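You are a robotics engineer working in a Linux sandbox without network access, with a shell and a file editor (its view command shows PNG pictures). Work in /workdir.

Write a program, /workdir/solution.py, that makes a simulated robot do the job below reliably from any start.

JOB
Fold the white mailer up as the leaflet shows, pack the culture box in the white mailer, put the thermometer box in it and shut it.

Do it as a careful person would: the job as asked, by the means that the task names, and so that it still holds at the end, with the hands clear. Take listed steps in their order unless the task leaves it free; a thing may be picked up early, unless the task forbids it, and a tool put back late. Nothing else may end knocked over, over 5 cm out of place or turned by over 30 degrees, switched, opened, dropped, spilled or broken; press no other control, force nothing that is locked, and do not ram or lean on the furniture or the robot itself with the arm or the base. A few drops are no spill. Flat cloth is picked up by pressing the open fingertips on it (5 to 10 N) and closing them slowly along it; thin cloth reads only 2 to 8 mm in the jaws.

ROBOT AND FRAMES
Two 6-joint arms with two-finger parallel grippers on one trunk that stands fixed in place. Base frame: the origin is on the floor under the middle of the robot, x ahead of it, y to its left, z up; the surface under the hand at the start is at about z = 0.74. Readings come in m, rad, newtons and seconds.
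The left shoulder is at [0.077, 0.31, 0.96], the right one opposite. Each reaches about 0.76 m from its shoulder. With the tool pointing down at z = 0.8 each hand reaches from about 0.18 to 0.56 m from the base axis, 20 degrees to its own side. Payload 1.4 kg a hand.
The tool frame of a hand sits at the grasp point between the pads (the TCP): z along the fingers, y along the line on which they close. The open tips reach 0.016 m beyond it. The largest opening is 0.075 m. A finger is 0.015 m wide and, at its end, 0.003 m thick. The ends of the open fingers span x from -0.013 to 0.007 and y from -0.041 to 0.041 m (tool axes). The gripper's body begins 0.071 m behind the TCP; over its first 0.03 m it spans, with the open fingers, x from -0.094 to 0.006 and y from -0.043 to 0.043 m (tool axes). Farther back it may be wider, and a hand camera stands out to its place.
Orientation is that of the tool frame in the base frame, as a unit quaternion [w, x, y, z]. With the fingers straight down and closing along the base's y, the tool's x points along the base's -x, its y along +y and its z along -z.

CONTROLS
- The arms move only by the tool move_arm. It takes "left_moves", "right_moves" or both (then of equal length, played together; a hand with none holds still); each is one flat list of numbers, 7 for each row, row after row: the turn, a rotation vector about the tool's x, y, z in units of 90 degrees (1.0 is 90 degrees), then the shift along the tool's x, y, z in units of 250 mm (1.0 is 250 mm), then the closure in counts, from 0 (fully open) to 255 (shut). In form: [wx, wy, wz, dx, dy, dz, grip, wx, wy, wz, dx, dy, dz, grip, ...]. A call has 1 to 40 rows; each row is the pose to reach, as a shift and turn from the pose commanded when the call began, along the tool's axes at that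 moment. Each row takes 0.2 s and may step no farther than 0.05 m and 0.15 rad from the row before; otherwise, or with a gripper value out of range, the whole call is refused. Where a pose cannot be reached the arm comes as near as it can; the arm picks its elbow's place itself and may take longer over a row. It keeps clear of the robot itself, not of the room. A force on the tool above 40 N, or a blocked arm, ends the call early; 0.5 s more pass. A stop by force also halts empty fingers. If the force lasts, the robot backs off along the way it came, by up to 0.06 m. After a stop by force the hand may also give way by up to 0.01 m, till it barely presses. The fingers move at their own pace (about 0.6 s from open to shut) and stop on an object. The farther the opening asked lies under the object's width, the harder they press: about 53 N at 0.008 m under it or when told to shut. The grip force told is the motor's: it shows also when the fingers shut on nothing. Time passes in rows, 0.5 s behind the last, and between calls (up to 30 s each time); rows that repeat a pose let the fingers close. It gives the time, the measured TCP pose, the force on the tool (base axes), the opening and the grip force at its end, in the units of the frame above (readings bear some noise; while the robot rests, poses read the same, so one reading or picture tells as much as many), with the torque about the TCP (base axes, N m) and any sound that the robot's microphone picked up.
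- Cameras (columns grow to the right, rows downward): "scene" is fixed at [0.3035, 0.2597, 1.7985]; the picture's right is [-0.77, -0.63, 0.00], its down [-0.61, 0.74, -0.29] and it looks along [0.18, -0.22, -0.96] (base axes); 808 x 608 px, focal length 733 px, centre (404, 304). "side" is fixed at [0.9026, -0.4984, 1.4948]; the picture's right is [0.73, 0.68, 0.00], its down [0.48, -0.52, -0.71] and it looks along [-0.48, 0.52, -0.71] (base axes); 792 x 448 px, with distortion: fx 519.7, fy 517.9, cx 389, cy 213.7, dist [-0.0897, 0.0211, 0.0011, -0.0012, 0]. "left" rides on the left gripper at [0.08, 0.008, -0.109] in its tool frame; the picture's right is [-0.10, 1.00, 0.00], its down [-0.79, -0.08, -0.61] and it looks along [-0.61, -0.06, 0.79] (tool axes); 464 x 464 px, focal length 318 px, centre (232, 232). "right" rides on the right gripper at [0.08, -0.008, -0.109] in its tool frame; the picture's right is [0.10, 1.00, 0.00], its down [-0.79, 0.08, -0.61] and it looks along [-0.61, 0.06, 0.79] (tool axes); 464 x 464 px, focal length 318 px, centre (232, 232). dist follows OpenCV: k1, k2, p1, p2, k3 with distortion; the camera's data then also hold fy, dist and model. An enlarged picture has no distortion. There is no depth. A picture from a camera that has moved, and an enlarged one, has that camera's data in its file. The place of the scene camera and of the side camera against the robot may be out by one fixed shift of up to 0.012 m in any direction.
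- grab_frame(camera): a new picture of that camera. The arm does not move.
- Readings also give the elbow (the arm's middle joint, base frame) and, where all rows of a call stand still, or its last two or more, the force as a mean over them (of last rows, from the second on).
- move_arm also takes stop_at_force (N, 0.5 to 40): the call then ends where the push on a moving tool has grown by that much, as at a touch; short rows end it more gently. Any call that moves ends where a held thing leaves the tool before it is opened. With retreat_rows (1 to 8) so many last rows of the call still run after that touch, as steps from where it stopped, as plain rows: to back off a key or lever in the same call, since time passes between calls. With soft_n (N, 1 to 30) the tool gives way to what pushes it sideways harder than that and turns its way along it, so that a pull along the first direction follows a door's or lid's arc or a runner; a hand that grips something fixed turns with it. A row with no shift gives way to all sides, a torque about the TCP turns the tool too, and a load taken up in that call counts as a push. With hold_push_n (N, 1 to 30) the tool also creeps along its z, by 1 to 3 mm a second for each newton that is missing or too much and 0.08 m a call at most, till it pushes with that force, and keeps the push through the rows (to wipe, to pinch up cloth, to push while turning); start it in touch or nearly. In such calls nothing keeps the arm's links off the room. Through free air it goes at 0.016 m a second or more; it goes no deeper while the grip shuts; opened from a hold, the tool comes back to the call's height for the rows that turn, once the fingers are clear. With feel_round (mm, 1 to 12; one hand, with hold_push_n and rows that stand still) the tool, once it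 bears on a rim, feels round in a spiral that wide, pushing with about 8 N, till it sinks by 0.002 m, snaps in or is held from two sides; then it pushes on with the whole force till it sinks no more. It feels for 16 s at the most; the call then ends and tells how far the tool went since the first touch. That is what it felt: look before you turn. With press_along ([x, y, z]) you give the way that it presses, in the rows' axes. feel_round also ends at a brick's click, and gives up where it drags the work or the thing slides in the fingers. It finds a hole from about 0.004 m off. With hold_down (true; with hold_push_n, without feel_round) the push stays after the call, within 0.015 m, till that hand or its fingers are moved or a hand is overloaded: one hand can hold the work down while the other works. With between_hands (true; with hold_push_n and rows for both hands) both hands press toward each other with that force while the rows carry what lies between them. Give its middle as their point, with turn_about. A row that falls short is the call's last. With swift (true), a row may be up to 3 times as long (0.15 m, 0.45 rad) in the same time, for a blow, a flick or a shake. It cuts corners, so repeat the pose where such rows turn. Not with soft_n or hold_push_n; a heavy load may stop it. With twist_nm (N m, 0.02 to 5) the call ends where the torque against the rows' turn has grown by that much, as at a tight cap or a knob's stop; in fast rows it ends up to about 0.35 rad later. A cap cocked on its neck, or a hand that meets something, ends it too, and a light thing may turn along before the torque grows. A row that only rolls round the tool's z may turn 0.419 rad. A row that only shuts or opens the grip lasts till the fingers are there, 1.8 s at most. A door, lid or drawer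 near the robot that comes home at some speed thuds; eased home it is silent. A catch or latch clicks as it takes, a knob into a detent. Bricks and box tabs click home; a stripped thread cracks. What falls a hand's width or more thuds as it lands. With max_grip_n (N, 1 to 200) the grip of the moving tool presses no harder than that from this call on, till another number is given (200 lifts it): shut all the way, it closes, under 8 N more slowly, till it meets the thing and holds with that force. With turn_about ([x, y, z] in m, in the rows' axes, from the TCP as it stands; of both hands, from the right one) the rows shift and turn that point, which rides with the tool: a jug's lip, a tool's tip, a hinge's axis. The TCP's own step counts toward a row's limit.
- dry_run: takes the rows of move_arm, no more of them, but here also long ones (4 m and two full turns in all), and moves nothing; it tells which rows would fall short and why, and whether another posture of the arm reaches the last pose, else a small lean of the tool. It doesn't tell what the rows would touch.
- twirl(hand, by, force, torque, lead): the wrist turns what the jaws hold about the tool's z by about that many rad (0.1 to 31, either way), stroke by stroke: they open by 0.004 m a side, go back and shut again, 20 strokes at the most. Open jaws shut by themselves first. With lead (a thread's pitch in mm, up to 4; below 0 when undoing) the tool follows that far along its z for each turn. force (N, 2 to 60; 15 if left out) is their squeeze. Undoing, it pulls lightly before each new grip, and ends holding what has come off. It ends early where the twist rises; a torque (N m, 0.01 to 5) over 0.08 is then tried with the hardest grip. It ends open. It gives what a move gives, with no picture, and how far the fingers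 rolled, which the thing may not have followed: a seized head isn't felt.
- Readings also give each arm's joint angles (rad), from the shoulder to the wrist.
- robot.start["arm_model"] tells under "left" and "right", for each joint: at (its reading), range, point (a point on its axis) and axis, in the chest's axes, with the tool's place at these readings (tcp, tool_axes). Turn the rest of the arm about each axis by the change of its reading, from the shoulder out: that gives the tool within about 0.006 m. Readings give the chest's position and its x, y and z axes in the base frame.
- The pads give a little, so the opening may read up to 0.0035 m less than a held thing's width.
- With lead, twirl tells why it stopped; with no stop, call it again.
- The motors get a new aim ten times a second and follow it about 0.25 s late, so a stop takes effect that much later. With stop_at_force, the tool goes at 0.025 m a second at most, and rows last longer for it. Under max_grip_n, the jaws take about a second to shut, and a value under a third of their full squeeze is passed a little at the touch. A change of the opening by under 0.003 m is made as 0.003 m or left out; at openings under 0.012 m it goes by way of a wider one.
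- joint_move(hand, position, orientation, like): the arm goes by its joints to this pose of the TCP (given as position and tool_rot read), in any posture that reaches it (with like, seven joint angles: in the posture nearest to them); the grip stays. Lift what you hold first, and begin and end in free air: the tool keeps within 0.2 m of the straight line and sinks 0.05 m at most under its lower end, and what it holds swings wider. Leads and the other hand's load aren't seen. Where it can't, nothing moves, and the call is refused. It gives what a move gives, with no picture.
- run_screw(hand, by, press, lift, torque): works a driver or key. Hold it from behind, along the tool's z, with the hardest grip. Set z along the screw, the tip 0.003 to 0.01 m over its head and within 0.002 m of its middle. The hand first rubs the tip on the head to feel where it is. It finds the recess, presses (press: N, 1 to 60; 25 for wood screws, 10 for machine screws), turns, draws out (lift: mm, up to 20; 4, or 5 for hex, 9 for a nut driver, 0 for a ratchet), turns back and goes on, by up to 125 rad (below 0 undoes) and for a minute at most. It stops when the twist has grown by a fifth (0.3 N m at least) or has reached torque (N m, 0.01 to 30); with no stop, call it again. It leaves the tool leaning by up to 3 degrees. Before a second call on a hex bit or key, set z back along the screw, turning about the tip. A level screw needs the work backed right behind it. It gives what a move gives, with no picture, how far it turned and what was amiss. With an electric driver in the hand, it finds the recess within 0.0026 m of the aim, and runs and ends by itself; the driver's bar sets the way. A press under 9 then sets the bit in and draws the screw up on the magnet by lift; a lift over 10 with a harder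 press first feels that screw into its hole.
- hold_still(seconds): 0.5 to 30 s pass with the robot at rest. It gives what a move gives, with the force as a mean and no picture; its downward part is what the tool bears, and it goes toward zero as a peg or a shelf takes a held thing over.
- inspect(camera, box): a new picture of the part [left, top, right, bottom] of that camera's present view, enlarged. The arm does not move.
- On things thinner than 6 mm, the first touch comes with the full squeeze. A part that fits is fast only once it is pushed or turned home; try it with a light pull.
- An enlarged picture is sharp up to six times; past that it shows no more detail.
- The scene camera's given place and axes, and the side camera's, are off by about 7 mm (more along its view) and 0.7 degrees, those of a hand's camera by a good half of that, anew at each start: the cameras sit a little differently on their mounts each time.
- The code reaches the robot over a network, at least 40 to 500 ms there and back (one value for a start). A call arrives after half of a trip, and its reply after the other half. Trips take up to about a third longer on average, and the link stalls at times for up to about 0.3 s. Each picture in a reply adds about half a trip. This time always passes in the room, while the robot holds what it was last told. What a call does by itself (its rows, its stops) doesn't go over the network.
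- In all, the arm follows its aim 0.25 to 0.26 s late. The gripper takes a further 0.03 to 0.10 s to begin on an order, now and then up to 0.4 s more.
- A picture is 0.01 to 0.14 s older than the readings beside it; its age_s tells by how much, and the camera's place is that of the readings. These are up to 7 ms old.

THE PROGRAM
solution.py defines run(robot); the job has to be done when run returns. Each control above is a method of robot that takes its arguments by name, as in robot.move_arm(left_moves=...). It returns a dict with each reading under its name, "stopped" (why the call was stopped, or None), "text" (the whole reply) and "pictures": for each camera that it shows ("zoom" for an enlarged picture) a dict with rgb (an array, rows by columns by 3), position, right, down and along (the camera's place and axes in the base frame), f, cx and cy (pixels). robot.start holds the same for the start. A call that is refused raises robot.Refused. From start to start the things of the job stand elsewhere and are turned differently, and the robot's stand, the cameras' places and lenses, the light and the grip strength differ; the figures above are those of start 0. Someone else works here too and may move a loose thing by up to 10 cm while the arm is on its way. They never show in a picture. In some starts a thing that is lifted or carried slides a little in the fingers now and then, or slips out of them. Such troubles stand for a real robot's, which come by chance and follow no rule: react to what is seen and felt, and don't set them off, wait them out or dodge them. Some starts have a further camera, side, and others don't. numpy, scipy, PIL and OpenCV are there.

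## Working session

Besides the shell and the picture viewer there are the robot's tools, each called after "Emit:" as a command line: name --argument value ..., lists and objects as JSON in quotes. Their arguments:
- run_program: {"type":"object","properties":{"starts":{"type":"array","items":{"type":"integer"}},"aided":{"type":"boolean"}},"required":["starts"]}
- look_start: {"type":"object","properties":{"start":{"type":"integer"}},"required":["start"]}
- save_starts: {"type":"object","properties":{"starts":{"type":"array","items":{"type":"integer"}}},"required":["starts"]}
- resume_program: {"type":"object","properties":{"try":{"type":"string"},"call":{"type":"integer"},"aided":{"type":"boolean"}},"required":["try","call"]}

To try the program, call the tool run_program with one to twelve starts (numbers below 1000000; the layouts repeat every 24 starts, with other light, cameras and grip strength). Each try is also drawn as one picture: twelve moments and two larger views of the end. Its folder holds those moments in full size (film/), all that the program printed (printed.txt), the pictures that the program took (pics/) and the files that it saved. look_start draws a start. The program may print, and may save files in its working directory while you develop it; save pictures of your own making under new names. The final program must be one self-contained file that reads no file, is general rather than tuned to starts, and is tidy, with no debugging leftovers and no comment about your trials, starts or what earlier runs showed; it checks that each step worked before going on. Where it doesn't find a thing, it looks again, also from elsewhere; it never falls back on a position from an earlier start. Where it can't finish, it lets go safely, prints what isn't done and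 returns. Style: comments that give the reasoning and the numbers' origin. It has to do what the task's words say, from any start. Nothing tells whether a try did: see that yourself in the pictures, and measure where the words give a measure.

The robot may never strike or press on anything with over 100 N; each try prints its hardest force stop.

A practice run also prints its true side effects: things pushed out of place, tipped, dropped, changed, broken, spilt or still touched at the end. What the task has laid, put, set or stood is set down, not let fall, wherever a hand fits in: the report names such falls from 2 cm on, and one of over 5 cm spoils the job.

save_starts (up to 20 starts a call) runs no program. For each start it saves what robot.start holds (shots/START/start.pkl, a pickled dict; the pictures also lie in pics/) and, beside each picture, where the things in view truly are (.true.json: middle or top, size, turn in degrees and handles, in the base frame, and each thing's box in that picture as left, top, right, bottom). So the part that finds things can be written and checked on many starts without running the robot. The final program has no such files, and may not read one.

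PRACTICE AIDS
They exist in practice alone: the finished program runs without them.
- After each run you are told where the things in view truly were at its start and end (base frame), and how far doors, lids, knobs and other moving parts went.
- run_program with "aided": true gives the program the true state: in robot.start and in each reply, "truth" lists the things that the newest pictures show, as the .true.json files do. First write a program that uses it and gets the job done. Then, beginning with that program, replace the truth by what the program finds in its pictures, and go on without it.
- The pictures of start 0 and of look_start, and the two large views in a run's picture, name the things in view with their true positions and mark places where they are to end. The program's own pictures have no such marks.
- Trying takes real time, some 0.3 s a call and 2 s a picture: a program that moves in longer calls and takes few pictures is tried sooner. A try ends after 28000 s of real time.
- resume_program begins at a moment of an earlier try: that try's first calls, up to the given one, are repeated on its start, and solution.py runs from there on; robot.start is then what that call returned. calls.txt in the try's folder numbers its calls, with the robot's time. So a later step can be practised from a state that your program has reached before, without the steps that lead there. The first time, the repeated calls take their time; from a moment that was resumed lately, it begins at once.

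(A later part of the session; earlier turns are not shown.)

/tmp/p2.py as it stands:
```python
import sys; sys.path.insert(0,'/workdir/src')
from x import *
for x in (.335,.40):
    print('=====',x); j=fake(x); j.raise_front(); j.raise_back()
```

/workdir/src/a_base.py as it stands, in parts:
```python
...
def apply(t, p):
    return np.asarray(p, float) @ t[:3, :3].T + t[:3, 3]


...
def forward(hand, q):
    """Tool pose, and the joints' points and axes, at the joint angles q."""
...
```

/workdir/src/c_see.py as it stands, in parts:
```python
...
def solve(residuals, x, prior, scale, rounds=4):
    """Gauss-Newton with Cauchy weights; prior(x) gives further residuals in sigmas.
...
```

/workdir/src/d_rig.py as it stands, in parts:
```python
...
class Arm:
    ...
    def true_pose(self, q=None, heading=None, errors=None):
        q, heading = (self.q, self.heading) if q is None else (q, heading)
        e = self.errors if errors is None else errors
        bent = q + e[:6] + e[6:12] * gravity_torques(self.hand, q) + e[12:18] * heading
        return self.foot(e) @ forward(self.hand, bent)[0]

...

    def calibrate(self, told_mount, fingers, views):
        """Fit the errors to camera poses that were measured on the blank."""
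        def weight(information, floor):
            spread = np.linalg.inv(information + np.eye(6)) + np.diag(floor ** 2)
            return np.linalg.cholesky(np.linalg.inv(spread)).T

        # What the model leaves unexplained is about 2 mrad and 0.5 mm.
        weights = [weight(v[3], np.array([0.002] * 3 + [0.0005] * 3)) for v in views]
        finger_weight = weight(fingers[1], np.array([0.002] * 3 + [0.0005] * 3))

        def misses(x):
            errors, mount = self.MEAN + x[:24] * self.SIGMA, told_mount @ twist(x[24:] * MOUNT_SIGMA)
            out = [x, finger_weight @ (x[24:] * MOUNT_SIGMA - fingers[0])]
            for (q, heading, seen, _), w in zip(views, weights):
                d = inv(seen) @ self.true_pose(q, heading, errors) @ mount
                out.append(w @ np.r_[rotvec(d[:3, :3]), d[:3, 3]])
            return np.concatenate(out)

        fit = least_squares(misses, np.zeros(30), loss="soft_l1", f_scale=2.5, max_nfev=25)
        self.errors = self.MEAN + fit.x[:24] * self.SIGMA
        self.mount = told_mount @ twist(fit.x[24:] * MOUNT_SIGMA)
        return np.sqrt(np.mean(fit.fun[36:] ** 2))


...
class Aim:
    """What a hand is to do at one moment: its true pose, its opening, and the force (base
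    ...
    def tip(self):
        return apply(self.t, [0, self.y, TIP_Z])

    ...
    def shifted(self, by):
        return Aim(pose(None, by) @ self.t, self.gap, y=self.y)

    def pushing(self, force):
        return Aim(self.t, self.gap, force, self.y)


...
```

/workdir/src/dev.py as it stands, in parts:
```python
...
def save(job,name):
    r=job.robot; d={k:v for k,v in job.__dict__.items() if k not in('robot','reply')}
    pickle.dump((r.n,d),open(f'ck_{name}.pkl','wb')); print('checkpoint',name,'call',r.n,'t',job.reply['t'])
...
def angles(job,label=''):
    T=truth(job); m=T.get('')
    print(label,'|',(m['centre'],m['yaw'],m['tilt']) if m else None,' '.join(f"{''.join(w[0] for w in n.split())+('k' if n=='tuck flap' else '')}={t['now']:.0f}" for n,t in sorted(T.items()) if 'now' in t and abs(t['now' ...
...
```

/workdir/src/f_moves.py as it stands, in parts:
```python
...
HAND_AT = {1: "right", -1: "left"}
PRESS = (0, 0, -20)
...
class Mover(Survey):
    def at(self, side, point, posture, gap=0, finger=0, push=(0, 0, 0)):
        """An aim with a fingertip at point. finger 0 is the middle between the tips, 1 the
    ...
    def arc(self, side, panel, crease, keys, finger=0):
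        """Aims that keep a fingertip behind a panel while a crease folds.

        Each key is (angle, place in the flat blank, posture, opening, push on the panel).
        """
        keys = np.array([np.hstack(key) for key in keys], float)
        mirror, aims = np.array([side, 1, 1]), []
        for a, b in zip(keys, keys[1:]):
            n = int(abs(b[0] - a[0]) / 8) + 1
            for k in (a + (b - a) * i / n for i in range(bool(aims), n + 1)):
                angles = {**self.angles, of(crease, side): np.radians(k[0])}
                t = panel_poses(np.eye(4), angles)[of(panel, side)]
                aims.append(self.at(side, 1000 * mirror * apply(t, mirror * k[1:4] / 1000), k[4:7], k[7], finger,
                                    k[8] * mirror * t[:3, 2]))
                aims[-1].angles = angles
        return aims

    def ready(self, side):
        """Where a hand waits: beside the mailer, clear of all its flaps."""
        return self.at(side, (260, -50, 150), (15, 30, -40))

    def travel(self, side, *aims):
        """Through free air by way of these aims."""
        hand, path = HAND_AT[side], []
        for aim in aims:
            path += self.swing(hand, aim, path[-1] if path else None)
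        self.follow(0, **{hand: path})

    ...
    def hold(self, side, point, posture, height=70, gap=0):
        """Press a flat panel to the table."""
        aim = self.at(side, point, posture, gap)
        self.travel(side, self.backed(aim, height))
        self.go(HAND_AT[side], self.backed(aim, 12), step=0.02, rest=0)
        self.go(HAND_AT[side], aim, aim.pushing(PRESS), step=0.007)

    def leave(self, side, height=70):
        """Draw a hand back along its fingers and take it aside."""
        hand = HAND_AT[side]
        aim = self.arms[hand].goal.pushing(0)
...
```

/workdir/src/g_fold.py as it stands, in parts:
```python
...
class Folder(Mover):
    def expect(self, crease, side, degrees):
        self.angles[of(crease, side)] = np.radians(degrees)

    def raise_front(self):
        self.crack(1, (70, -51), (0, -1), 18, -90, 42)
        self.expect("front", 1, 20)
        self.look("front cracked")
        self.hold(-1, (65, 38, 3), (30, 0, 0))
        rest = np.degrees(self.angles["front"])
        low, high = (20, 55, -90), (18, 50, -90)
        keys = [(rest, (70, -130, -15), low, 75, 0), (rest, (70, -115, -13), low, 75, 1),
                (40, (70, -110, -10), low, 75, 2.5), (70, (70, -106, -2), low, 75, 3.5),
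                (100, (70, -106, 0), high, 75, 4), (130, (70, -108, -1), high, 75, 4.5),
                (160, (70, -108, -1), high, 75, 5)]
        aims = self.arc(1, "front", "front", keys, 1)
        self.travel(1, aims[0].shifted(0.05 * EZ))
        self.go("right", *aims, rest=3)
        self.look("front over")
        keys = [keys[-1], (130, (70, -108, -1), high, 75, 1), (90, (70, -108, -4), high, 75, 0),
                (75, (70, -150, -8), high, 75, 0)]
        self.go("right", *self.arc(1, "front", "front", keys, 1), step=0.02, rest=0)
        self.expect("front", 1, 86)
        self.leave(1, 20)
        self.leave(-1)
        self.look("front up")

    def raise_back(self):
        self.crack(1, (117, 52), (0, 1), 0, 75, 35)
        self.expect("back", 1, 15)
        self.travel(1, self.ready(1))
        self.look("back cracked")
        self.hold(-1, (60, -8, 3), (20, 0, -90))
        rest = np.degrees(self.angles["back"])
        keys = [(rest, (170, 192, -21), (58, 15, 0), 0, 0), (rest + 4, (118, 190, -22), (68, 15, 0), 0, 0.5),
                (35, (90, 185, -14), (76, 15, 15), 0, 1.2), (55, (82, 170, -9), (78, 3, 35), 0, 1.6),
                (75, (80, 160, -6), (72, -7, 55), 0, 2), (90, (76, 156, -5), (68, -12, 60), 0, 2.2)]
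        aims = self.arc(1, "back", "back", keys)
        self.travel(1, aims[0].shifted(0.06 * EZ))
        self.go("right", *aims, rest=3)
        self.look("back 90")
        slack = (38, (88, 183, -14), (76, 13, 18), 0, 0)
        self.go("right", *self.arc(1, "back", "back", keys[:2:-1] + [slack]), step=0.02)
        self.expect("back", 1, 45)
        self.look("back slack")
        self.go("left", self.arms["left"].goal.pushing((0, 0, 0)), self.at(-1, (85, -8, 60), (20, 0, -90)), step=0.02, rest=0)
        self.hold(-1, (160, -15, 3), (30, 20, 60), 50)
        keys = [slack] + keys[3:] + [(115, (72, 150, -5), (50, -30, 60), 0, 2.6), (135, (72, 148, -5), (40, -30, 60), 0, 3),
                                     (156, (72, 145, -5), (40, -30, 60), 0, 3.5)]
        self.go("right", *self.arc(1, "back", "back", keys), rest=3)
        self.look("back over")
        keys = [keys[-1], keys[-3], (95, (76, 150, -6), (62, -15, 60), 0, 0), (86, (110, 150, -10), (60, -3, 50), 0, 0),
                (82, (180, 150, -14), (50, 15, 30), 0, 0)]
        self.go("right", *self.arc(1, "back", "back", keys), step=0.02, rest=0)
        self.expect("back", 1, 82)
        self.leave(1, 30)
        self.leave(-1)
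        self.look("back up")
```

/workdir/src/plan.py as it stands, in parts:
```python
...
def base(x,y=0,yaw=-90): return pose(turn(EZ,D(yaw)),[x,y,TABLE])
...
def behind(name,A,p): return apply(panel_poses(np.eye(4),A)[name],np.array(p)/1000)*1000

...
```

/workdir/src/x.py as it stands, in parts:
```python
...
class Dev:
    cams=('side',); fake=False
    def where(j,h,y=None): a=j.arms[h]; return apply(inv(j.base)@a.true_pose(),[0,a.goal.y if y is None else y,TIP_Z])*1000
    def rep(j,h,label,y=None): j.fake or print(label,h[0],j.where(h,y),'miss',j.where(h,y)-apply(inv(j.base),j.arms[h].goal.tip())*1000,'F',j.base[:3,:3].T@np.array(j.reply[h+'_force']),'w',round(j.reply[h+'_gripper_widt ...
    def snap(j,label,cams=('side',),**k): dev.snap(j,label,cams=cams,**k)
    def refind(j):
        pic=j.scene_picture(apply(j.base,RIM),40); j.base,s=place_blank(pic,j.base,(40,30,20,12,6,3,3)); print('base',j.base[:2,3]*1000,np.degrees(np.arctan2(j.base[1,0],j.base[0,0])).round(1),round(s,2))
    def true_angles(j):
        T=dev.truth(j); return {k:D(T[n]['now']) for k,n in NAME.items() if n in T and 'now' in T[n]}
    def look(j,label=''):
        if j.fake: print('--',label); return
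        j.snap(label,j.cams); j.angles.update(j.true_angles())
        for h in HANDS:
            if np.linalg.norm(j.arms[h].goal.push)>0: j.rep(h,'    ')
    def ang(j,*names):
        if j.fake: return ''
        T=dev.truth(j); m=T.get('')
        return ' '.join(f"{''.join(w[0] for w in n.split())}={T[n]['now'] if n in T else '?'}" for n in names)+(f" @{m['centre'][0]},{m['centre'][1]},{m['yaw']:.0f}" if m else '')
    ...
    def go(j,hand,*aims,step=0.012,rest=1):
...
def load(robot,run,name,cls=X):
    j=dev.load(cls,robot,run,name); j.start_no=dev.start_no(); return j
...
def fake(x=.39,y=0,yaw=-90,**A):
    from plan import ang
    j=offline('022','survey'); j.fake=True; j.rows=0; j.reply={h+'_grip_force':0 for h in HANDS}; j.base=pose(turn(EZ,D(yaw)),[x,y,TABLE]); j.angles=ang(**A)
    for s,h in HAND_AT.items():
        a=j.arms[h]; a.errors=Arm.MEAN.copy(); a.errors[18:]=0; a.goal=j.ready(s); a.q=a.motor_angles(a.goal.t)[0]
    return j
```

View /workdir/v/a.png

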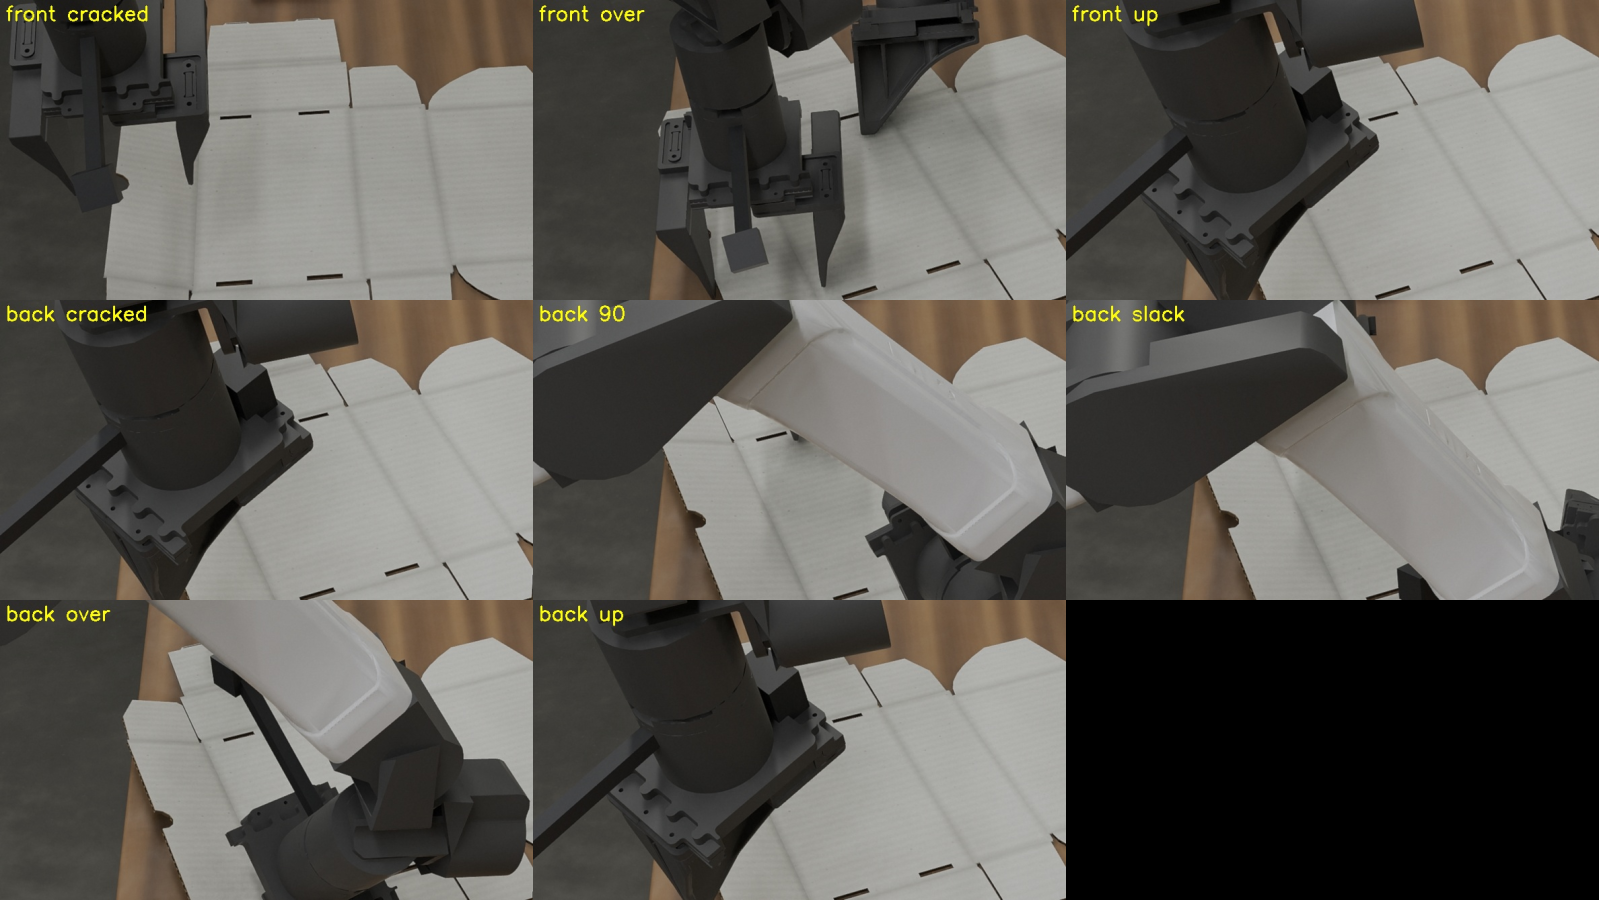

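```bash
cd /workdir; python3 - <<'E'
s=open('src/f_moves.py').read()
s=s.replace("""        Each key is (angle, place in the flat blank, posture, opening, push on the panel).
""","""        Each key is (angle, place, posture, opening, push), with place and push as they would be
        in the flat blank; a push of one number is square to the panel.
""")
s=s.replace("keys = np.array([np.hstack(key) for key in keys], float)","keys = np.array([np.hstack([*key[:4], key[4] * (1 if np.ndim(key[4]) else EZ)]) for key in keys], float)")
s=s.replace("k[8] * mirror * t[:3, 2]))","mirror * (t[:3, :3] @ (mirror * k[8:]))))")
open('src/f_moves.py','w').write(s)
s=open('src/g_fold.py').read()
a=s.index("        self.hold(-1, (65, 38, 3)"); b=s.index('        self.expect("front", 1, 86)')
s=s[:a]+'''        self.travel(1, self.ready(1))
        self.hold(-1, (35, 28, 3), (35, -5, 0))
        rest = np.degrees(self.angles["front"])
        low, high = (26, 40, -90), (24, 35, -90)
        keys = [(rest, (55, -135, -17), low, 75, 0), (rest + 2, (55, -112, -11), low, 75, (0, 2.5, 0.5)),
                (35, (55, -102, -15), low, 75, (0, 3, 1.5)), (55, (55, -99, -8), low, 75, (0, 1, 2.7)),
                (75, (55, -105, -1), low, 75, 3.5), (100, (55, -106, 0), high, 75, 4), (130, (55, -108, -1), high, 75, 4.5),
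                (160, (55, -108, -1), high, 75, 5)]
        aims = self.arc(1, "front", "front", keys, 1)
        self.travel(1, aims[0].shifted(0.05 * EZ))
        for k in (1,4,7,10,14,len(aims)):
            self.go("right", *aims[getattr(self,'k0',0):k], rest=1); self.k0=k; self.rep("right", self.ang("front wall"))
        self.look("front over")
        keys = [keys[-1], (130, (55, -108, -1), high, 75, 1), (90, (55, -108, -4), high, 75, 0),
                (75, (55, -150, -8), high, 75, 0)]
        self.go("right", *self.arc(1, "front", "front", keys, 1), step=0.02, rest=0)
'''+s[b:]
open('src/g_fold.py','w').write(s)
s=open('src/x.py').read()
s=s.replace("""        j.snap(label,j.cams); j.angles.update(j.true_angles())
""","""        j.snap(label,j.cams,r=.25); j.angles.update(j.true_angles())
""").replace("cams=('side',); fake","cams=('scene',); fake")
open('src/x.py','w').write(s)
E
python3 /tmp/p2.py | grep -v '^--' | grep -v back
```

```text
===== 0.335
!! clearance 4 ('rail', 'plate', 2) of 5 call raise_front23
    raise_front23 4 r:front=-3(f+tip@2)
    raise_front23 3 r:front=-1(f+tip@0)
    raise_front23 3 r:front=0(f+tip@0)
    raise_front23 4 r:front=-1(f+tip@3)
    raise_front23 8 r:front=-1(f+tip@7)
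    raise_front27 15 r:front=-1(f+tip@0)
===== 0.4
    raise_front23 4 r:front=-3(f+tip@2)
    raise_front23 3 r:front=-1(f+tip@0)
    raise_front23 3 r:front=0(f+tip@0)
    raise_front23 4 r:front=-1(f+tip@3)
    raise_front23 8 r:front=-1(f+tip@7)
    raise_front27 15 r:front=-1(f+tip@0)
```

Emit:
resume_program --try "runs/022_start12" --call 45 --aided true

```text
start 12: the program ran to its end; ended at 234 s after 54 calls; force stops 0; side effects: none; picture: runs/027_start12/film.png
truly, at the start (base frame, m): white mailer middle [0.395, 0.006, 0.741], turned -90.0 degrees; culture box middle [0.415, 0.313, 0.749], turned 2.0 degrees; white mailer inside top [0.399, 0.006, 0.743], turned -90.0 degrees; thermometer box middle [0.505, -0.293, 0.749], turned -89.0 degrees; white mailer right front ear middle [0.304, -0.122, 0.741], turned to -0.0 degrees (shut 90.0, open 0.0); white mailer left inner wall middle [0.395, 0.21, 0.741], turned to 0.0 degrees (shut 90.0, open 0.0); white mailer left wall top middle [0.395, 0.175, 0.741], turned to 0.0 degrees (shut 90.0, open 0.0); white mailer left outer wall middle [0.395, 0.141, 0.741], turned to 0.0 degrees (shut 90.0, open 0.0); white mailer right outer wall middle [0.396, -0.129, 0.741], turned to 0.0 degrees (shut 90.0, open 0.0); white mailer left front ear middle [0.303, 0.133, 0.741], turned to -0.0 degrees (shut 90.0, open 0.0); white mailer right wall top middle [0.396, -0.164, 0.741], turned to 0.0 degrees (shut 90.0, open 0.0); white mailer front wall middle [0.303, 0.005, 0.741], turned to 0.0 degrees (shut 90.0, open 0.0); white mailer right inner wall middle [0.396, -0.199, 0.741], turned to 0.0 degrees (shut 90.0, open 0.0); white mailer left back ear middle [0.487, 0.133, 0.741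], turned to 0.0 degrees (shut 90.0, open 0.0); white mailer right back ear middle [0.487, -0.121, 0.741], turned to 0.0 degrees (shut 90.0, open 0.0); white mailer back wall middle [0.488, 0.006, 0.741], turned to -0.0 degrees (shut 90.0, open 0.0)
truly, at the end (base frame, m): white mailer middle [0.404, -0.001, 0.742], turned -85.0 degrees; culture box middle [0.415, 0.313, 0.749], turned 2.0 degrees; white mailer inside top [0.408, 0.0, 0.743], turned -85.0 degrees; thermometer box middle [0.505, -0.293, 0.749], turned -89.0 degrees; white mailer left inner wall middle [0.388, 0.203, 0.742], turned to 0.2 degrees (shut 90.0, open 0.0); white mailer right inner wall middle [0.42, -0.204, 0.742], turned to 0.1 degrees (shut 90.0, open 0.0); white mailer right front ear middle [0.331, -0.134, 0.762], turned to 0.0 degrees (shut 90.0, open 0.0); white mailer left wall top middle [0.391, 0.169, 0.742], turned to -0.2 degrees (shut 90.0, open 0.0); white mailer right wall top middle [0.417, -0.17, 0.742], turned to 0.1 degrees (shut 90.0, open 0.0); white mailer left front ear middle [0.311, 0.12, 0.762], turned to -0.0 degrees (shut 90.0, open 0.0); white mailer right outer wall middle [0.415, -0.135, 0.742], turned to 0.0 degrees (shut 90.0, open 0.0); white mailer left outer wall middle [0.393, 0.134, 0.742], turned to 0.0 degrees (shut 90.0, open 0.0); white mailer left back ear middle [0.485, 0.133, 0.742], turned to 0.1 degrees (shut 90.0, open 0.0); white mailer right back ear middle [0.505, -0.12, 0.742], turned to 0.0 degrees (shut 90.0, open 0.0); white mailer front wall middle [0.32, -0.007, 0.763], turned to 43.9 degrees (shut 90.0, open 0.0); white mailer left lid wing middle [0.58, 0.129, 0.742], turned to 0.0 degrees (shut 90.0, open 0.0)
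truly, parts that move: white mailer right front ear turns from 90 (shut) to 0 (open) degrees: -0 at the start, -0 to -0 on the way, 0 at the end; white mailer left inner wall turns from 90 (shut) to 0 (open) degrees: 0 at the start, 0 to 0.4 on the way, 0.2 at the end; white mailer left wall top turns from 90 (shut) to 0 (open) degrees: 0 at the start, -0.3 to 0 on the way, -0.2 at the end; white mailer left outer wall turns from 90 (shut) to 0 (open) degrees: 0 at the start, 0 to 0.1 on the way, 0 at the end; white mailer right outer wall turns from 90 (shut) to 0 (open) degrees: 0 at the start, 0 to 0 on the way, 0 at the end; white mailer left front ear turns from 90 (shut) to 0 (open) degrees: -0 at the start, -0 to -0 on the way, -0 at the end; white mailer right wall top turns from 90 (shut) to 0 (open) degrees: 0 at the start, 0 to 0.1 on the way, 0.1 at the end; white mailer front wall turns from 90 (shut) to 0 (open) degrees: 0 at the start, 0 to 82.5 on the way, 43.9 at the end
pinched r [ 75.5 -56.6  -0.3] miss [ 5.5 -5.6 -3.3] F [ 1.  -5.3 28.3] w 69.8 5.2
rolled fw=47.3 bw=0.0 @0.396,0.006,-90 r [ 71.7 -54.2  -0.5] miss [ 1.7 -3.2 -3.5] F [-0.9 -1.7 22.5] w 58.9 19.8
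front cracked | ([0.396, 0.006, 0.742], -90.0, 0) fw=18
fw=17.8 @0.396,0.005,-90 r [  58.1 -138.5    3.5] miss [ 3.1 -1.4 -2.9] F [-0.9  0.2  1.6] w 74.9 0.0
fw=21.4 @0.397,0.006,-90 r [  54.  -114.     8.7] miss [-1.  -9.8 -2.5] F [ 1.1 -7.4  1.6] w 74.9 0.4
fw=37.8 @0.397,0.005,-89 r [  55.  -104.9   24.1] miss [ -0.  -14.1  -2.6] F [-0.6 -5.8 -1.7] w 74.9 0.2
fw=55.8 @0.402,0.004,-87 r [ 59.6 -84.   38.8] miss [ 4.6 -8.8 -4. ] F [ 0.9 -4.1 -2.9] w 74.9 0.0
fw=79.9 @0.402,0.003,-87 r [ 58.1 -60.7  44.7] miss [ 3.1 -5.4 -0.9] F [ 1.  -7.3  2.5] w 74.9 0.2
fw=82.5 @0.402,0.003,-87 r [ 62.7 -52.9   5.1] miss [  7.7 -34.3 -14.7] F [ 1.1 -7.   2.1] w 74.9 0.2
front over | ([0.402, 0.003, 0.741], -87.0, 0) fw=82
     l [-40.2  32.3  -1.6] miss [-5.2  4.3 -4.6] F [-1.2 -0.3 24.1] w 0.0 40.2
     r [ 62.7 -52.9   5.1] miss [  7.7 -34.3 -14.7] F [ 1.1 -7.   2.1] w 74.9 0.2
front up | ([0.406, 0.002, 0.741], -85.0, 0) fw=44
checkpoint front call 70 t 152.2
pinched r [117.2  64.3   0.4] miss [ 0.2 12.3 -2.6] F [ 0.7 -1.3 18.5] w 56.9 3.3
rolled fw=43.9 bw=0.0 @0.404,0.001,-85 r [120.8  56.7  -3.9] miss [ 3.8  4.7 -6.9] F [-1.6  4.4 13. ] w 43.3 0.1
back cracked | ([0.402, 0.001, 0.741], -85.0, 0) fw=44
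back 90 | ([0.403, 0.0, 0.741], -85.0, 0) fw=44
     l [-64.9 -10.7   1.6] miss [-4.9 -2.7 -1.4] F [-2.6 -2.1 26.4] w 0.0 40.5
     r [76.4 60.1 86.6] miss [ 0.4 -7.9 -9.4] F [ 1.5  4.4 -2. ] w 0.0 34.6
back slack | ([0.403, 0.0, 0.741], -85.0, 0) fw=44
     l [-65.2 -10.5   1.6] miss [-5.2 -2.5 -1.4] F [-2.  -2.3 26.7] w 0.0 40.2
     r [ 87.4 166.2  66.6] miss [-0.6 -0.6  2.5] F [-0.2  0.7  1.4] w 0.0 34.9
back over | ([0.404, 0.0, 0.742], -85.0, 0) fw=44
     l [-165.9  -17.1    0.5] miss [-5.9 -2.1 -2.5] F [-5.6 -4.2 28.3] w 0.0 40.1
     r [ 78.4 -21.7  28.4] miss [  6.4  -9.5 -13. ] F [-0.2  0.8  0.9] w 0.0 34.8
back up | ([0.404, -0.001, 0.742], -85.0, 0) fw=44
checkpoint back call 99 t 234.1
```

```bash
cd /workdir; python3 - <<'E'
s=open('src/d_rig.py').read()
s=s.replace('''    def calibrate(self, told_mount''','''    def shortfall(self):
        """The further force that would bring the fingertip from where it is to where it should be."""
        t, pts, axes = forward(self.hand, self.q)
        levers = np.cross(axes, apply(t, [0, self.goal.y, TIP_Z]) - pts)
        miss = self.goal.tip() - apply(self.true_pose(), [0, self.goal.y, TIP_Z])
        return np.linalg.solve(levers.T @ (levers / self.STIFFNESS[:, None]), miss)

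    def calibrate(self, told_mount''')
open('src/d_rig.py','w').write(s)
s=open('src/f_moves.py').read()
s=s.replace("""                aims[-1].angles = angles
        return aims
""","""                aims[-1].angles, aims[-1].axes = angles, self.base[:3, :3] @ t[:3, :3]
        return aims

    def sweep(self, side, aims, most=6):
        \"\"\"Push along an arc. The arm gives 5 mm for each newton, so after every few aims the
        push is corrected, by most newtons at most, for what the fingertip lags behind.\"\"\"
        hand, extra = HAND_AT[side], np.zeros(3)
        for k in list(range(0, len(aims), 2)) + [len(aims) - 1]:
            self.go(hand, *[aim.pushing(aim.push + aim.axes @ extra) for aim in aims[k:k + 2]])
            axes = aims[k:k + 2][-1].axes
            self.trace(hand, axes)
            extra += 0.6 * axes.T @ self.arms[hand].shortfall()
            extra *= min(1, most / (np.linalg.norm(extra) + 1e-9))
""")
s=s.replace("""        self.go(HAND_AT[side], aim, aim.pushing(PRESS), step=0.007)
""","""        self.go(HAND_AT[side], aim, aim.pushing(PRESS), step=0.007)
        # A call is stopped at 40 N; short of that, the harder the better.
        push = 20 + np.clip(32 - self.reply[HAND_AT[side] + "_force"][2], -8, 15)
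        self.go(HAND_AT[side], aim.pushing(-push * EZ))
""")
open('src/f_moves.py','w').write(s)
s=open('src/g_fold.py').read()
a=s.index("        keys = [(rest, (55, -135"); b=s.index('        self.expect("front", 1, 86)')
s=s[:a]+'''        keys = [(rest, (55, -135, -17), low, 75, 0), (rest + 2, (55, -115, -11), low, 75, (0, 2, 0.5)),
                (35, (55, -107, -14), low, 75, (0, 2, 2)), (55, (55, -106, -7), low, 75, (0, 1, 3.5)),
                (75, (55, -112, -1), low, 75, 4.5), (100, (55, -113, 0), high, 75, 5.5), (130, (55, -113, -1), high, 75, 6),
                (160, (55, -113, -1), high, 75, 6.5)]
        aims = self.arc(1, "front", "front", keys, 1)
        self.travel(1, aims[0].shifted(0.05 * EZ))
        self.go("right", aims[0])
        self.sweep(1, aims)
        self.look("front over")
        keys = [keys[-1], (130, (55, -113, -1), high, 75, 2), (90, (55, -113, -4), high, 75, 0),
                (75, (55, -150, -8), high, 75, 0)]
        self.go("right", *self.arc(1, "front", "front", keys, 1), step=0.02, rest=0)
'''+s[b:]
open('src/g_fold.py','w').write(s)
s=open('src/x.py').read()
s=s.replace("    def true_angles(j):","""    watch=()
    def trace(j,h,axes):
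        if j.fake or not j.watch: return
        a=j.arms[h]; print('   ',j.ang(*j.watch),'push',axes.T@a.goal.push,'miss',1000*axes.T@(apply(a.true_pose(),[0,a.goal.y,TIP_Z])-a.goal.tip()),'F',-axes.T@j.reply[h+'_force'])
    def true_angles(j):""")
s=s.replace("j.reply={h+'_grip_force':0 for h in HANDS}","j.reply={**{h+'_grip_force':0 for h in HANDS},**{h+'_force':[0,0,25] for h in HANDS}}")
open('src/x.py','w').write(s)
s=open('src/d_rig.py').read()
s=s.replace("        return Aim(self.t, self.gap, force, self.y)","        aim = copy.copy(self)\n        aim.push = np.zeros(3) + force\n        return aim")
open('src/d_rig.py','w').write(s)
E
python3 /tmp/p2.py | grep '!!'
cat > solution.py <<'E'
import sys; sys.path.insert(0,'/workdir/src')
from x import *
def run(robot):
    j=load(robot,'022','survey'); j.watch=('front wall',)
    j.raise_front(); dev.save(j,'front')
E
```

```text
!! clearance 4 ('rail', 'plate', 2) of 5 call raise_front22
!! clearance 4 ('rail', 'plate', 0) of 3 call sweep57
```

Emit:
resume_program --try "runs/022_start12" --call 45 --aided true

```text
start 12: the program ran to its end; ended at 160 s after 33 calls; force stops 0; side effects: none; picture: runs/028_start12/film.png
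truly, at the start (base frame, m): white mailer middle [0.395, 0.006, 0.741], turned -90.0 degrees; culture box middle [0.415, 0.313, 0.749], turned 2.0 degrees; white mailer inside top [0.399, 0.006, 0.743], turned -90.0 degrees; thermometer box middle [0.505, -0.293, 0.749], turned -89.0 degrees; white mailer right front ear middle [0.304, -0.122, 0.741], turned to -0.0 degrees (shut 90.0, open 0.0); white mailer left inner wall middle [0.395, 0.21, 0.741], turned to 0.0 degrees (shut 90.0, open 0.0); white mailer left wall top middle [0.395, 0.175, 0.741], turned to 0.0 degrees (shut 90.0, open 0.0); white mailer left outer wall middle [0.395, 0.141, 0.741], turned to 0.0 degrees (shut 90.0, open 0.0); white mailer right outer wall middle [0.396, -0.129, 0.741], turned to 0.0 degrees (shut 90.0, open 0.0); white mailer left front ear middle [0.303, 0.133, 0.741], turned to -0.0 degrees (shut 90.0, open 0.0); white mailer right wall top middle [0.396, -0.164, 0.741], turned to 0.0 degrees (shut 90.0, open 0.0); white mailer front wall middle [0.303, 0.005, 0.741], turned to 0.0 degrees (shut 90.0, open 0.0); white mailer right inner wall middle [0.396, -0.199, 0.741], turned to 0.0 degrees (shut 90.0, open 0.0); white mailer left back ear middle [0.487, 0.133, 0.741], turned to 0.0 degrees (shut 90.0, open 0.0); white mailer right back ear middle [0.487, -0.121, 0.741], turned to 0.0 degrees (shut 90.0, open 0.0); white mailer back wall middle [0.488, 0.006, 0.741], turned to -0.0 degrees (shut 90.0, open 0.0)
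truly, at the end (base frame, m): white mailer middle [0.397, 0.005, 0.741], turned -89.0 degrees; culture box middle [0.415, 0.313, 0.749], turned 2.0 degrees; white mailer inside top [0.401, 0.005, 0.743], turned -89.0 degrees; thermometer box middle [0.505, -0.293, 0.749], turned -89.0 degrees; white mailer left inner wall middle [0.395, 0.209, 0.742], turned to -0.0 degrees (shut 90.0, open 0.0); white mailer right inner wall middle [0.399, -0.199, 0.742], turned to 0.0 degrees (shut 90.0, open 0.0); white mailer right front ear middle [0.322, -0.121, 0.77], turned to -22.8 degrees (shut 90.0, open 0.0); white mailer left front ear middle [0.32, 0.13, 0.77], turned to -22.8 degrees (shut 90.0, open 0.0); white mailer left wall top middle [0.395, 0.175, 0.742], turned to -0.0 degrees (shut 90.0, open 0.0); white mailer right wall top middle [0.398, -0.165, 0.742], turned to 0.0 degrees (shut 90.0, open 0.0); white mailer left outer wall middle [0.396, 0.14, 0.742], turned to 0.0 degrees (shut 90.0, open 0.0); white mailer right outer wall middle [0.398, -0.13, 0.742], turned to 0.0 degrees (shut 90.0, open 0.0); white mailer left back ear middle [0.487, 0.133, 0.742], turned to 0.0 degrees (shut 90.0, open 0.0); white mailer right back ear middle [0.49, -0.121, 0.742], turned to 0.0 degrees (shut 90.0, open 0.0); white mailer front wall middle [0.331, 0.005, 0.773], turned to 82.9 degrees (shut 90.0, open 0.0); white mailer left lid wing middle [0.581, 0.122, 0.742], turned to 0.0 degrees (shut 90.0, open 0.0)
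truly, parts that move: white mailer right front ear turns from 90 (shut) to 0 (open) degrees: -0 at the start, -37.8 to -0 on the way, -22.8 at the end; white mailer left inner wall turns from 90 (shut) to 0 (open) degrees: 0 at the start, 0 to 0 on the way, -0 at the end; white mailer left wall top turns from 90 (shut) to 0 (open) degrees: 0 at the start, 0 to 0 on the way, -0 at the end; white mailer left outer wall turns from 90 (shut) to 0 (open) degrees: 0 at the start, 0 to 0 on the way, 0 at the end; white mailer right outer wall turns from 90 (shut) to 0 (open) degrees: 0 at the start, 0 to 0.1 on the way, 0 at the end; white mailer left front ear turns from 90 (shut) to 0 (open) degrees: -0 at the start, -37.8 to -0 on the way, -22.8 at the end; white mailer right wall top turns from 90 (shut) to 0 (open) degrees: 0 at the start, 0 to 0 on the way, 0 at the end; white mailer front wall turns from 90 (shut) to 0 (open) degrees: 0 at the start, 0 to 150 on the way, 82.9 at the end
pinched r [ 75.8 -55.7  -0.3] miss [ 5.8 -4.7 -3.3] F [ 1.2 -5.2 28.5] w 70.6 9.2
rolled fw=44.9 bw=-0.0 @0.396,0.006,-90 r [ 72.1 -53.9  -0.9] miss [ 2.1 -2.9 -3.9] F [-0.6 -1.3 22.3] w 58.5 7.4
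front cracked | ([0.396, 0.006, 0.742], -90.0, 0) fw=17
    fw=19.0 @0.396,0.005,-90 push [0.  2.  0.5] miss [-2.3 -0.1  0.9] F [-0.7  4.3  0.7]
    fw=26.0 @0.396,0.005,-90 push [0.2 2.1 1.9] miss [-1.4 -4.6 -3.5] F [0.9 3.2 4.7]
    fw=38.4 @0.396,0.005,-90 push [0.3 2.2 2.9] miss [-1.9 -3.6 -5.5] F [0.8 2.7 5.5]
    fw=54.6 @0.396,0.005,-90 push [0.6 1.9 4.2] miss [-1.5 -1.5 -3.5] F [0.9 1.7 5.2]
    fw=77.1 @0.397,0.005,-90 push [0.8 1.5 5.2] miss [-0.8  1.2  5.1] F [-0.4  1.5  6.4]
    fw=89.5 @0.397,0.005,-90 push [1.  0.7 5.3] miss [-0.8  0.6  5.9] F [ 0.  -0.9  6.8]
    fw=101.5 @0.397,0.005,-90 push [ 1.2 -0.3  5.1] miss [-0.1  0.7  4.4] F [ 0.3 -1.7  6.6]
    fw=114.9 @0.397,0.005,-90 push [ 1.4 -1.2  4.6] miss [ 1.  -1.1  2.2] F [ 0.9 -1.8  7.1]
    fw=130.9 @0.397,0.005,-90 push [ 1.3 -1.2  4.6] miss [ 1.7 -0.5  2.6] F [ 0.5 -2.6  5.5]
    fw=138.9 @0.397,0.005,-90 push [ 1.3 -1.3  4.2] miss [ 1.7 -0.4 -3.8] F [-1.  -1.8  9.4]
    fw=145.4 @0.397,0.005,-90 push [ 0.8 -0.9  6. ] miss [  1.7   1.8 -11.4] F [-1.9 -2.  15.2]
    fw=149.5 @0.397,0.005,-89 push [-0.3 -0.8 10.3] miss [ 1.9  0.7 -7.6] F [-2.2 -1.5 17.3]
front over | ([0.397, 0.005, 0.741], -89.0, 0) fw=150 lfe=-38 rfe=-38
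     l [-42.1  24.5  -7.8] miss [ -7.1  -3.5 -10.8] F [-2.8 -1.1 30.5] w 0.0 35.7
     r [ 56.9 -17.2  28.3] miss [ 1.9 -3.3  6.9] F [ 2.2 -7.3 15.7] w 74.9 1.5
front up | ([0.397, 0.005, 0.741], -89.0, 0) fw=83 lfe=-23 rfe=-23
checkpoint front call 78 t 160.2
```

```bash
cd /workdir
cat > solution.py <<'E'
import sys; sys.path.insert(0,'/workdir/src')
from x import *
def run(robot):
    j=load(robot,'028','front')
    j.hold(-1,(35,28,3),(35,-5,0))
    def key(a,z,f=0): return (a,(55,-112,z),(20,0,-90),0,f)
    j.travel(1,j.at(1,(55,-30,120),(20,0,-90)))
    j.go('right',*j.arc(1,'front','front',[key(110,9),key(105,9)]))
    for a in (75,65,50,35,20):
        j.go('right',*j.arc(1,'front','front',[key(100,9),key(a,9,-(83-a)*.07)]),rest=2); t=j.ang('front wall')[:8]; f=j.reply['right_force']
        j.go('right',*j.arc(1,'front','front',[key(a,9),key(100,9)]),step=.02); print(a,t,f,'rest',j.ang('front wall'))
    j.go('right',j.at(1,(55,-60,100),(20,0,-90)),j.at(1,(55,-140,80),(20,0,-90)),j.at(1,(55,-135,40),(20,0,-90)))
    for a in (80,100,120,135):
        j.go('right',*j.arc(1,'front','front',[key(45,-4),key(a,-4,a*.04)]),rest=2); t=j.ang('front wall')[:8]; f=j.reply['right_force']
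        j.go('right',*j.arc(1,'front','front',[key(a,-4),key(45,-4)]),step=.02); print(a,t,f,'rest',j.ang('front wall'))
E
```

```text
(no output)
```

Emit:
resume_program --try "runs/028_start12" --call 78 --aided true

```text
start 12: the program ran to its end; ended at 227 s after 25 calls; force stops 0; side effects: kit box is still touched; picture: runs/029_start12/film.png
truly, at the start (base frame, m): white mailer middle [0.395, 0.006, 0.741], turned -90.0 degrees; culture box middle [0.415, 0.313, 0.749], turned 2.0 degrees; white mailer inside top [0.399, 0.006, 0.743], turned -90.0 degrees; thermometer box middle [0.505, -0.293, 0.749], turned -89.0 degrees; white mailer right front ear middle [0.304, -0.122, 0.741], turned to -0.0 degrees (shut 90.0, open 0.0); white mailer left inner wall middle [0.395, 0.21, 0.741], turned to 0.0 degrees (shut 90.0, open 0.0); white mailer left wall top middle [0.395, 0.175, 0.741], turned to 0.0 degrees (shut 90.0, open 0.0); white mailer left outer wall middle [0.395, 0.141, 0.741], turned to 0.0 degrees (shut 90.0, open 0.0); white mailer right outer wall middle [0.396, -0.129, 0.741], turned to 0.0 degrees (shut 90.0, open 0.0); white mailer left front ear middle [0.303, 0.133, 0.741], turned to -0.0 degrees (shut 90.0, open 0.0); white mailer right wall top middle [0.396, -0.164, 0.741], turned to 0.0 degrees (shut 90.0, open 0.0); white mailer front wall middle [0.303, 0.005, 0.741], turned to 0.0 degrees (shut 90.0, open 0.0); white mailer right inner wall middle [0.396, -0.199, 0.741], turned to 0.0 degrees (shut 90.0, open 0.0); white mailer left back ear middle [0.487, 0.133, 0.741], turned to 0.0 degrees (shut 90.0, open 0.0); white mailer right back ear middle [0.487, -0.121, 0.741], turned to 0.0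 degrees (shut 90.0, open 0.0); white mailer back wall middle [0.488, 0.006, 0.741], turned to -0.0 degrees (shut 90.0, open 0.0)
truly, at the end (base frame, m): white mailer middle [0.396, 0.005, 0.741], turned -90.0 degrees; culture box middle [0.415, 0.313, 0.749], turned 2.0 degrees; white mailer inside top [0.4, 0.005, 0.743], turned -90.0 degrees; thermometer box middle [0.505, -0.293, 0.749], turned -89.0 degrees; white mailer right front ear middle [0.322, -0.121, 0.77], turned to -21.1 degrees (shut 90.0, open 0.0); white mailer front wall middle [0.33, 0.004, 0.773], turned to 82.9 degrees (shut 90.0, open 0.0); white mailer back wall middle [0.489, 0.005, 0.741], turned to 0.0 degrees (shut 90.0, open 0.0); white mailer left outer wall middle [0.395, 0.14, 0.742], turned to 0.2 degrees (shut 90.0, open 0.0); white mailer left back ear middle [0.487, 0.133, 0.742], turned to 0.0 degrees (shut 90.0, open 0.0); white mailer left wall top middle [0.395, 0.175, 0.742], turned to -0.0 degrees (shut 90.0, open 0.0); white mailer left front ear middle [0.32, 0.13, 0.77], turned to -21.2 degrees (shut 90.0, open 0.0); white mailer right outer wall middle [0.397, -0.13, 0.742], turned to 0.2 degrees (shut 90.0, open 0.0); white mailer right wall top middle [0.397, -0.165, 0.742], turned to -0.0 degrees (shut 90.0, open 0.0); white mailer left inner wall middle [0.394, 0.209, 0.742], turned to -0.0 degrees (shut 90.0, open 0.0); white mailer lid middle [0.58, 0.006, 0.742], turned to -0.0 degrees (shut 90.0, open 0.0); white mailer left lid wing middle [0.58, 0.121, 0.742], turned to 0.0 degrees (shut 90.0, open 0.0)
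truly, parts that move: white mailer right front ear turns from 90 (shut) to 0 (open) degrees: -0 at the start, -37.8 to -0 on the way, -21.1 at the end; white mailer left inner wall turns from 90 (shut) to 0 (open) degrees: 0 at the start, 0 to 0 on the way, -0 at the end; white mailer left wall top turns from 90 (shut) to 0 (open) degrees: 0 at the start, 0 to 0 on the way, -0 at the end; white mailer left outer wall turns from 90 (shut) to 0 (open) degrees: 0 at the start, 0 to 0.2 on the way, 0.2 at the end; white mailer right outer wall turns from 90 (shut) to 0 (open) degrees: 0 at the start, 0 to 0.2 on the way, 0.2 at the end; white mailer left front ear turns from 90 (shut) to 0 (open) degrees: -0 at the start, -37.8 to -0 on the way, -21.2 at the end; white mailer right wall top turns from 90 (shut) to 0 (open) degrees: 0 at the start, 0 to 0 on the way, -0 at the end; white mailer front wall turns from 90 (shut) to 0 (open) degrees: 0 at the start, 0 to 150 on the way, 82.9 at the end
75 fw=77.1  [3.8, 1.1, 0.1] rest fw=77.1 @0.397,0.005,-90
65 fw=77.0  [4.7, 0.9, -0.9] rest fw=77.1 @0.397,0.005,-90
50 fw=74.8  [6.1, -0.7, 2.7] rest fw=77.0 @0.397,0.005,-90
35 fw=71.9  [6.0, -1.7, 6.2] rest fw=76.9 @0.397,0.005,-90
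20 fw=66.2  [5.8, -2.4, 9.0] rest fw=76.2 @0.396,0.005,-90
80 fw=94.5  [-4.3, -1.1, -0.2] rest fw=82.9 @0.396,0.005,-90
100 fw=111.2 [-2.9, -1.2, 0.5] rest fw=82.9 @0.396,0.005,-90
120 fw=127.4 [-5.3, -0.6, 1.2] rest fw=82.9 @0.396,0.005,-90
135 fw=140.9 [-4.4, -1.3, 1.7] rest fw=82.9 @0.396,0.005,-90
```

```bash
cd /workdir; python3 - <<'E'
s=open('src/g_fold.py').read()
s=s.replace("""(100, (55, -113, 0), high, 75, 5.5), (130, (55, -113, -1), high, 75, 6),
                (160, (55, -113, -1), high, 75, 6.5)]""","""(100, (55, -113, -2), high, 75, 5), (130, (55, -113, -2), high, 75, 5),
                (143, (55, -113, -1), high, 75, 7)]""")
s=s.replace("""        self.go("right", *aims, rest=3)
        self.look("back 90")""","""        self.go("right", aims[0])
        self.sweep(1, aims, 3)
        self.look("back 90")""")
s=s.replace("""        self.go("right", *self.arc(1, "back", "back", keys), rest=3)
""","""        self.sweep(1, self.arc(1, "back", "back", keys), 3)
""")
s=s.replace("(156, (72, 145, -5), (40, -30, 60), 0, 3.5)","(145, (72, 145, -5), (40, -30, 60), 0, 4)")
s=s.replace("self.hold(-1, (60, -8, 3), (20, 0, -90))","self.hold(-1, (40, -8, 3), (20, 0, -90))")
open('src/g_fold.py','w').write(s)
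E
python3 /tmp/p2.py | grep '!!'
cat > solution.py <<'E'
import sys; sys.path.insert(0,'/workdir/src')
from x import *
def run(robot):
    j=load(robot,'028','front'); j.watch=('back wall','lid','right lid wing'); j.cams=('scene','right')
    j.raise_back(); dev.save(j,'back')
E
```

```text
!! clearance 4 ('rail', 'plate', 2) of 5 call raise_front22
!! clearance 4 ('rail', 'plate', 0) of 3 call sweep57
```

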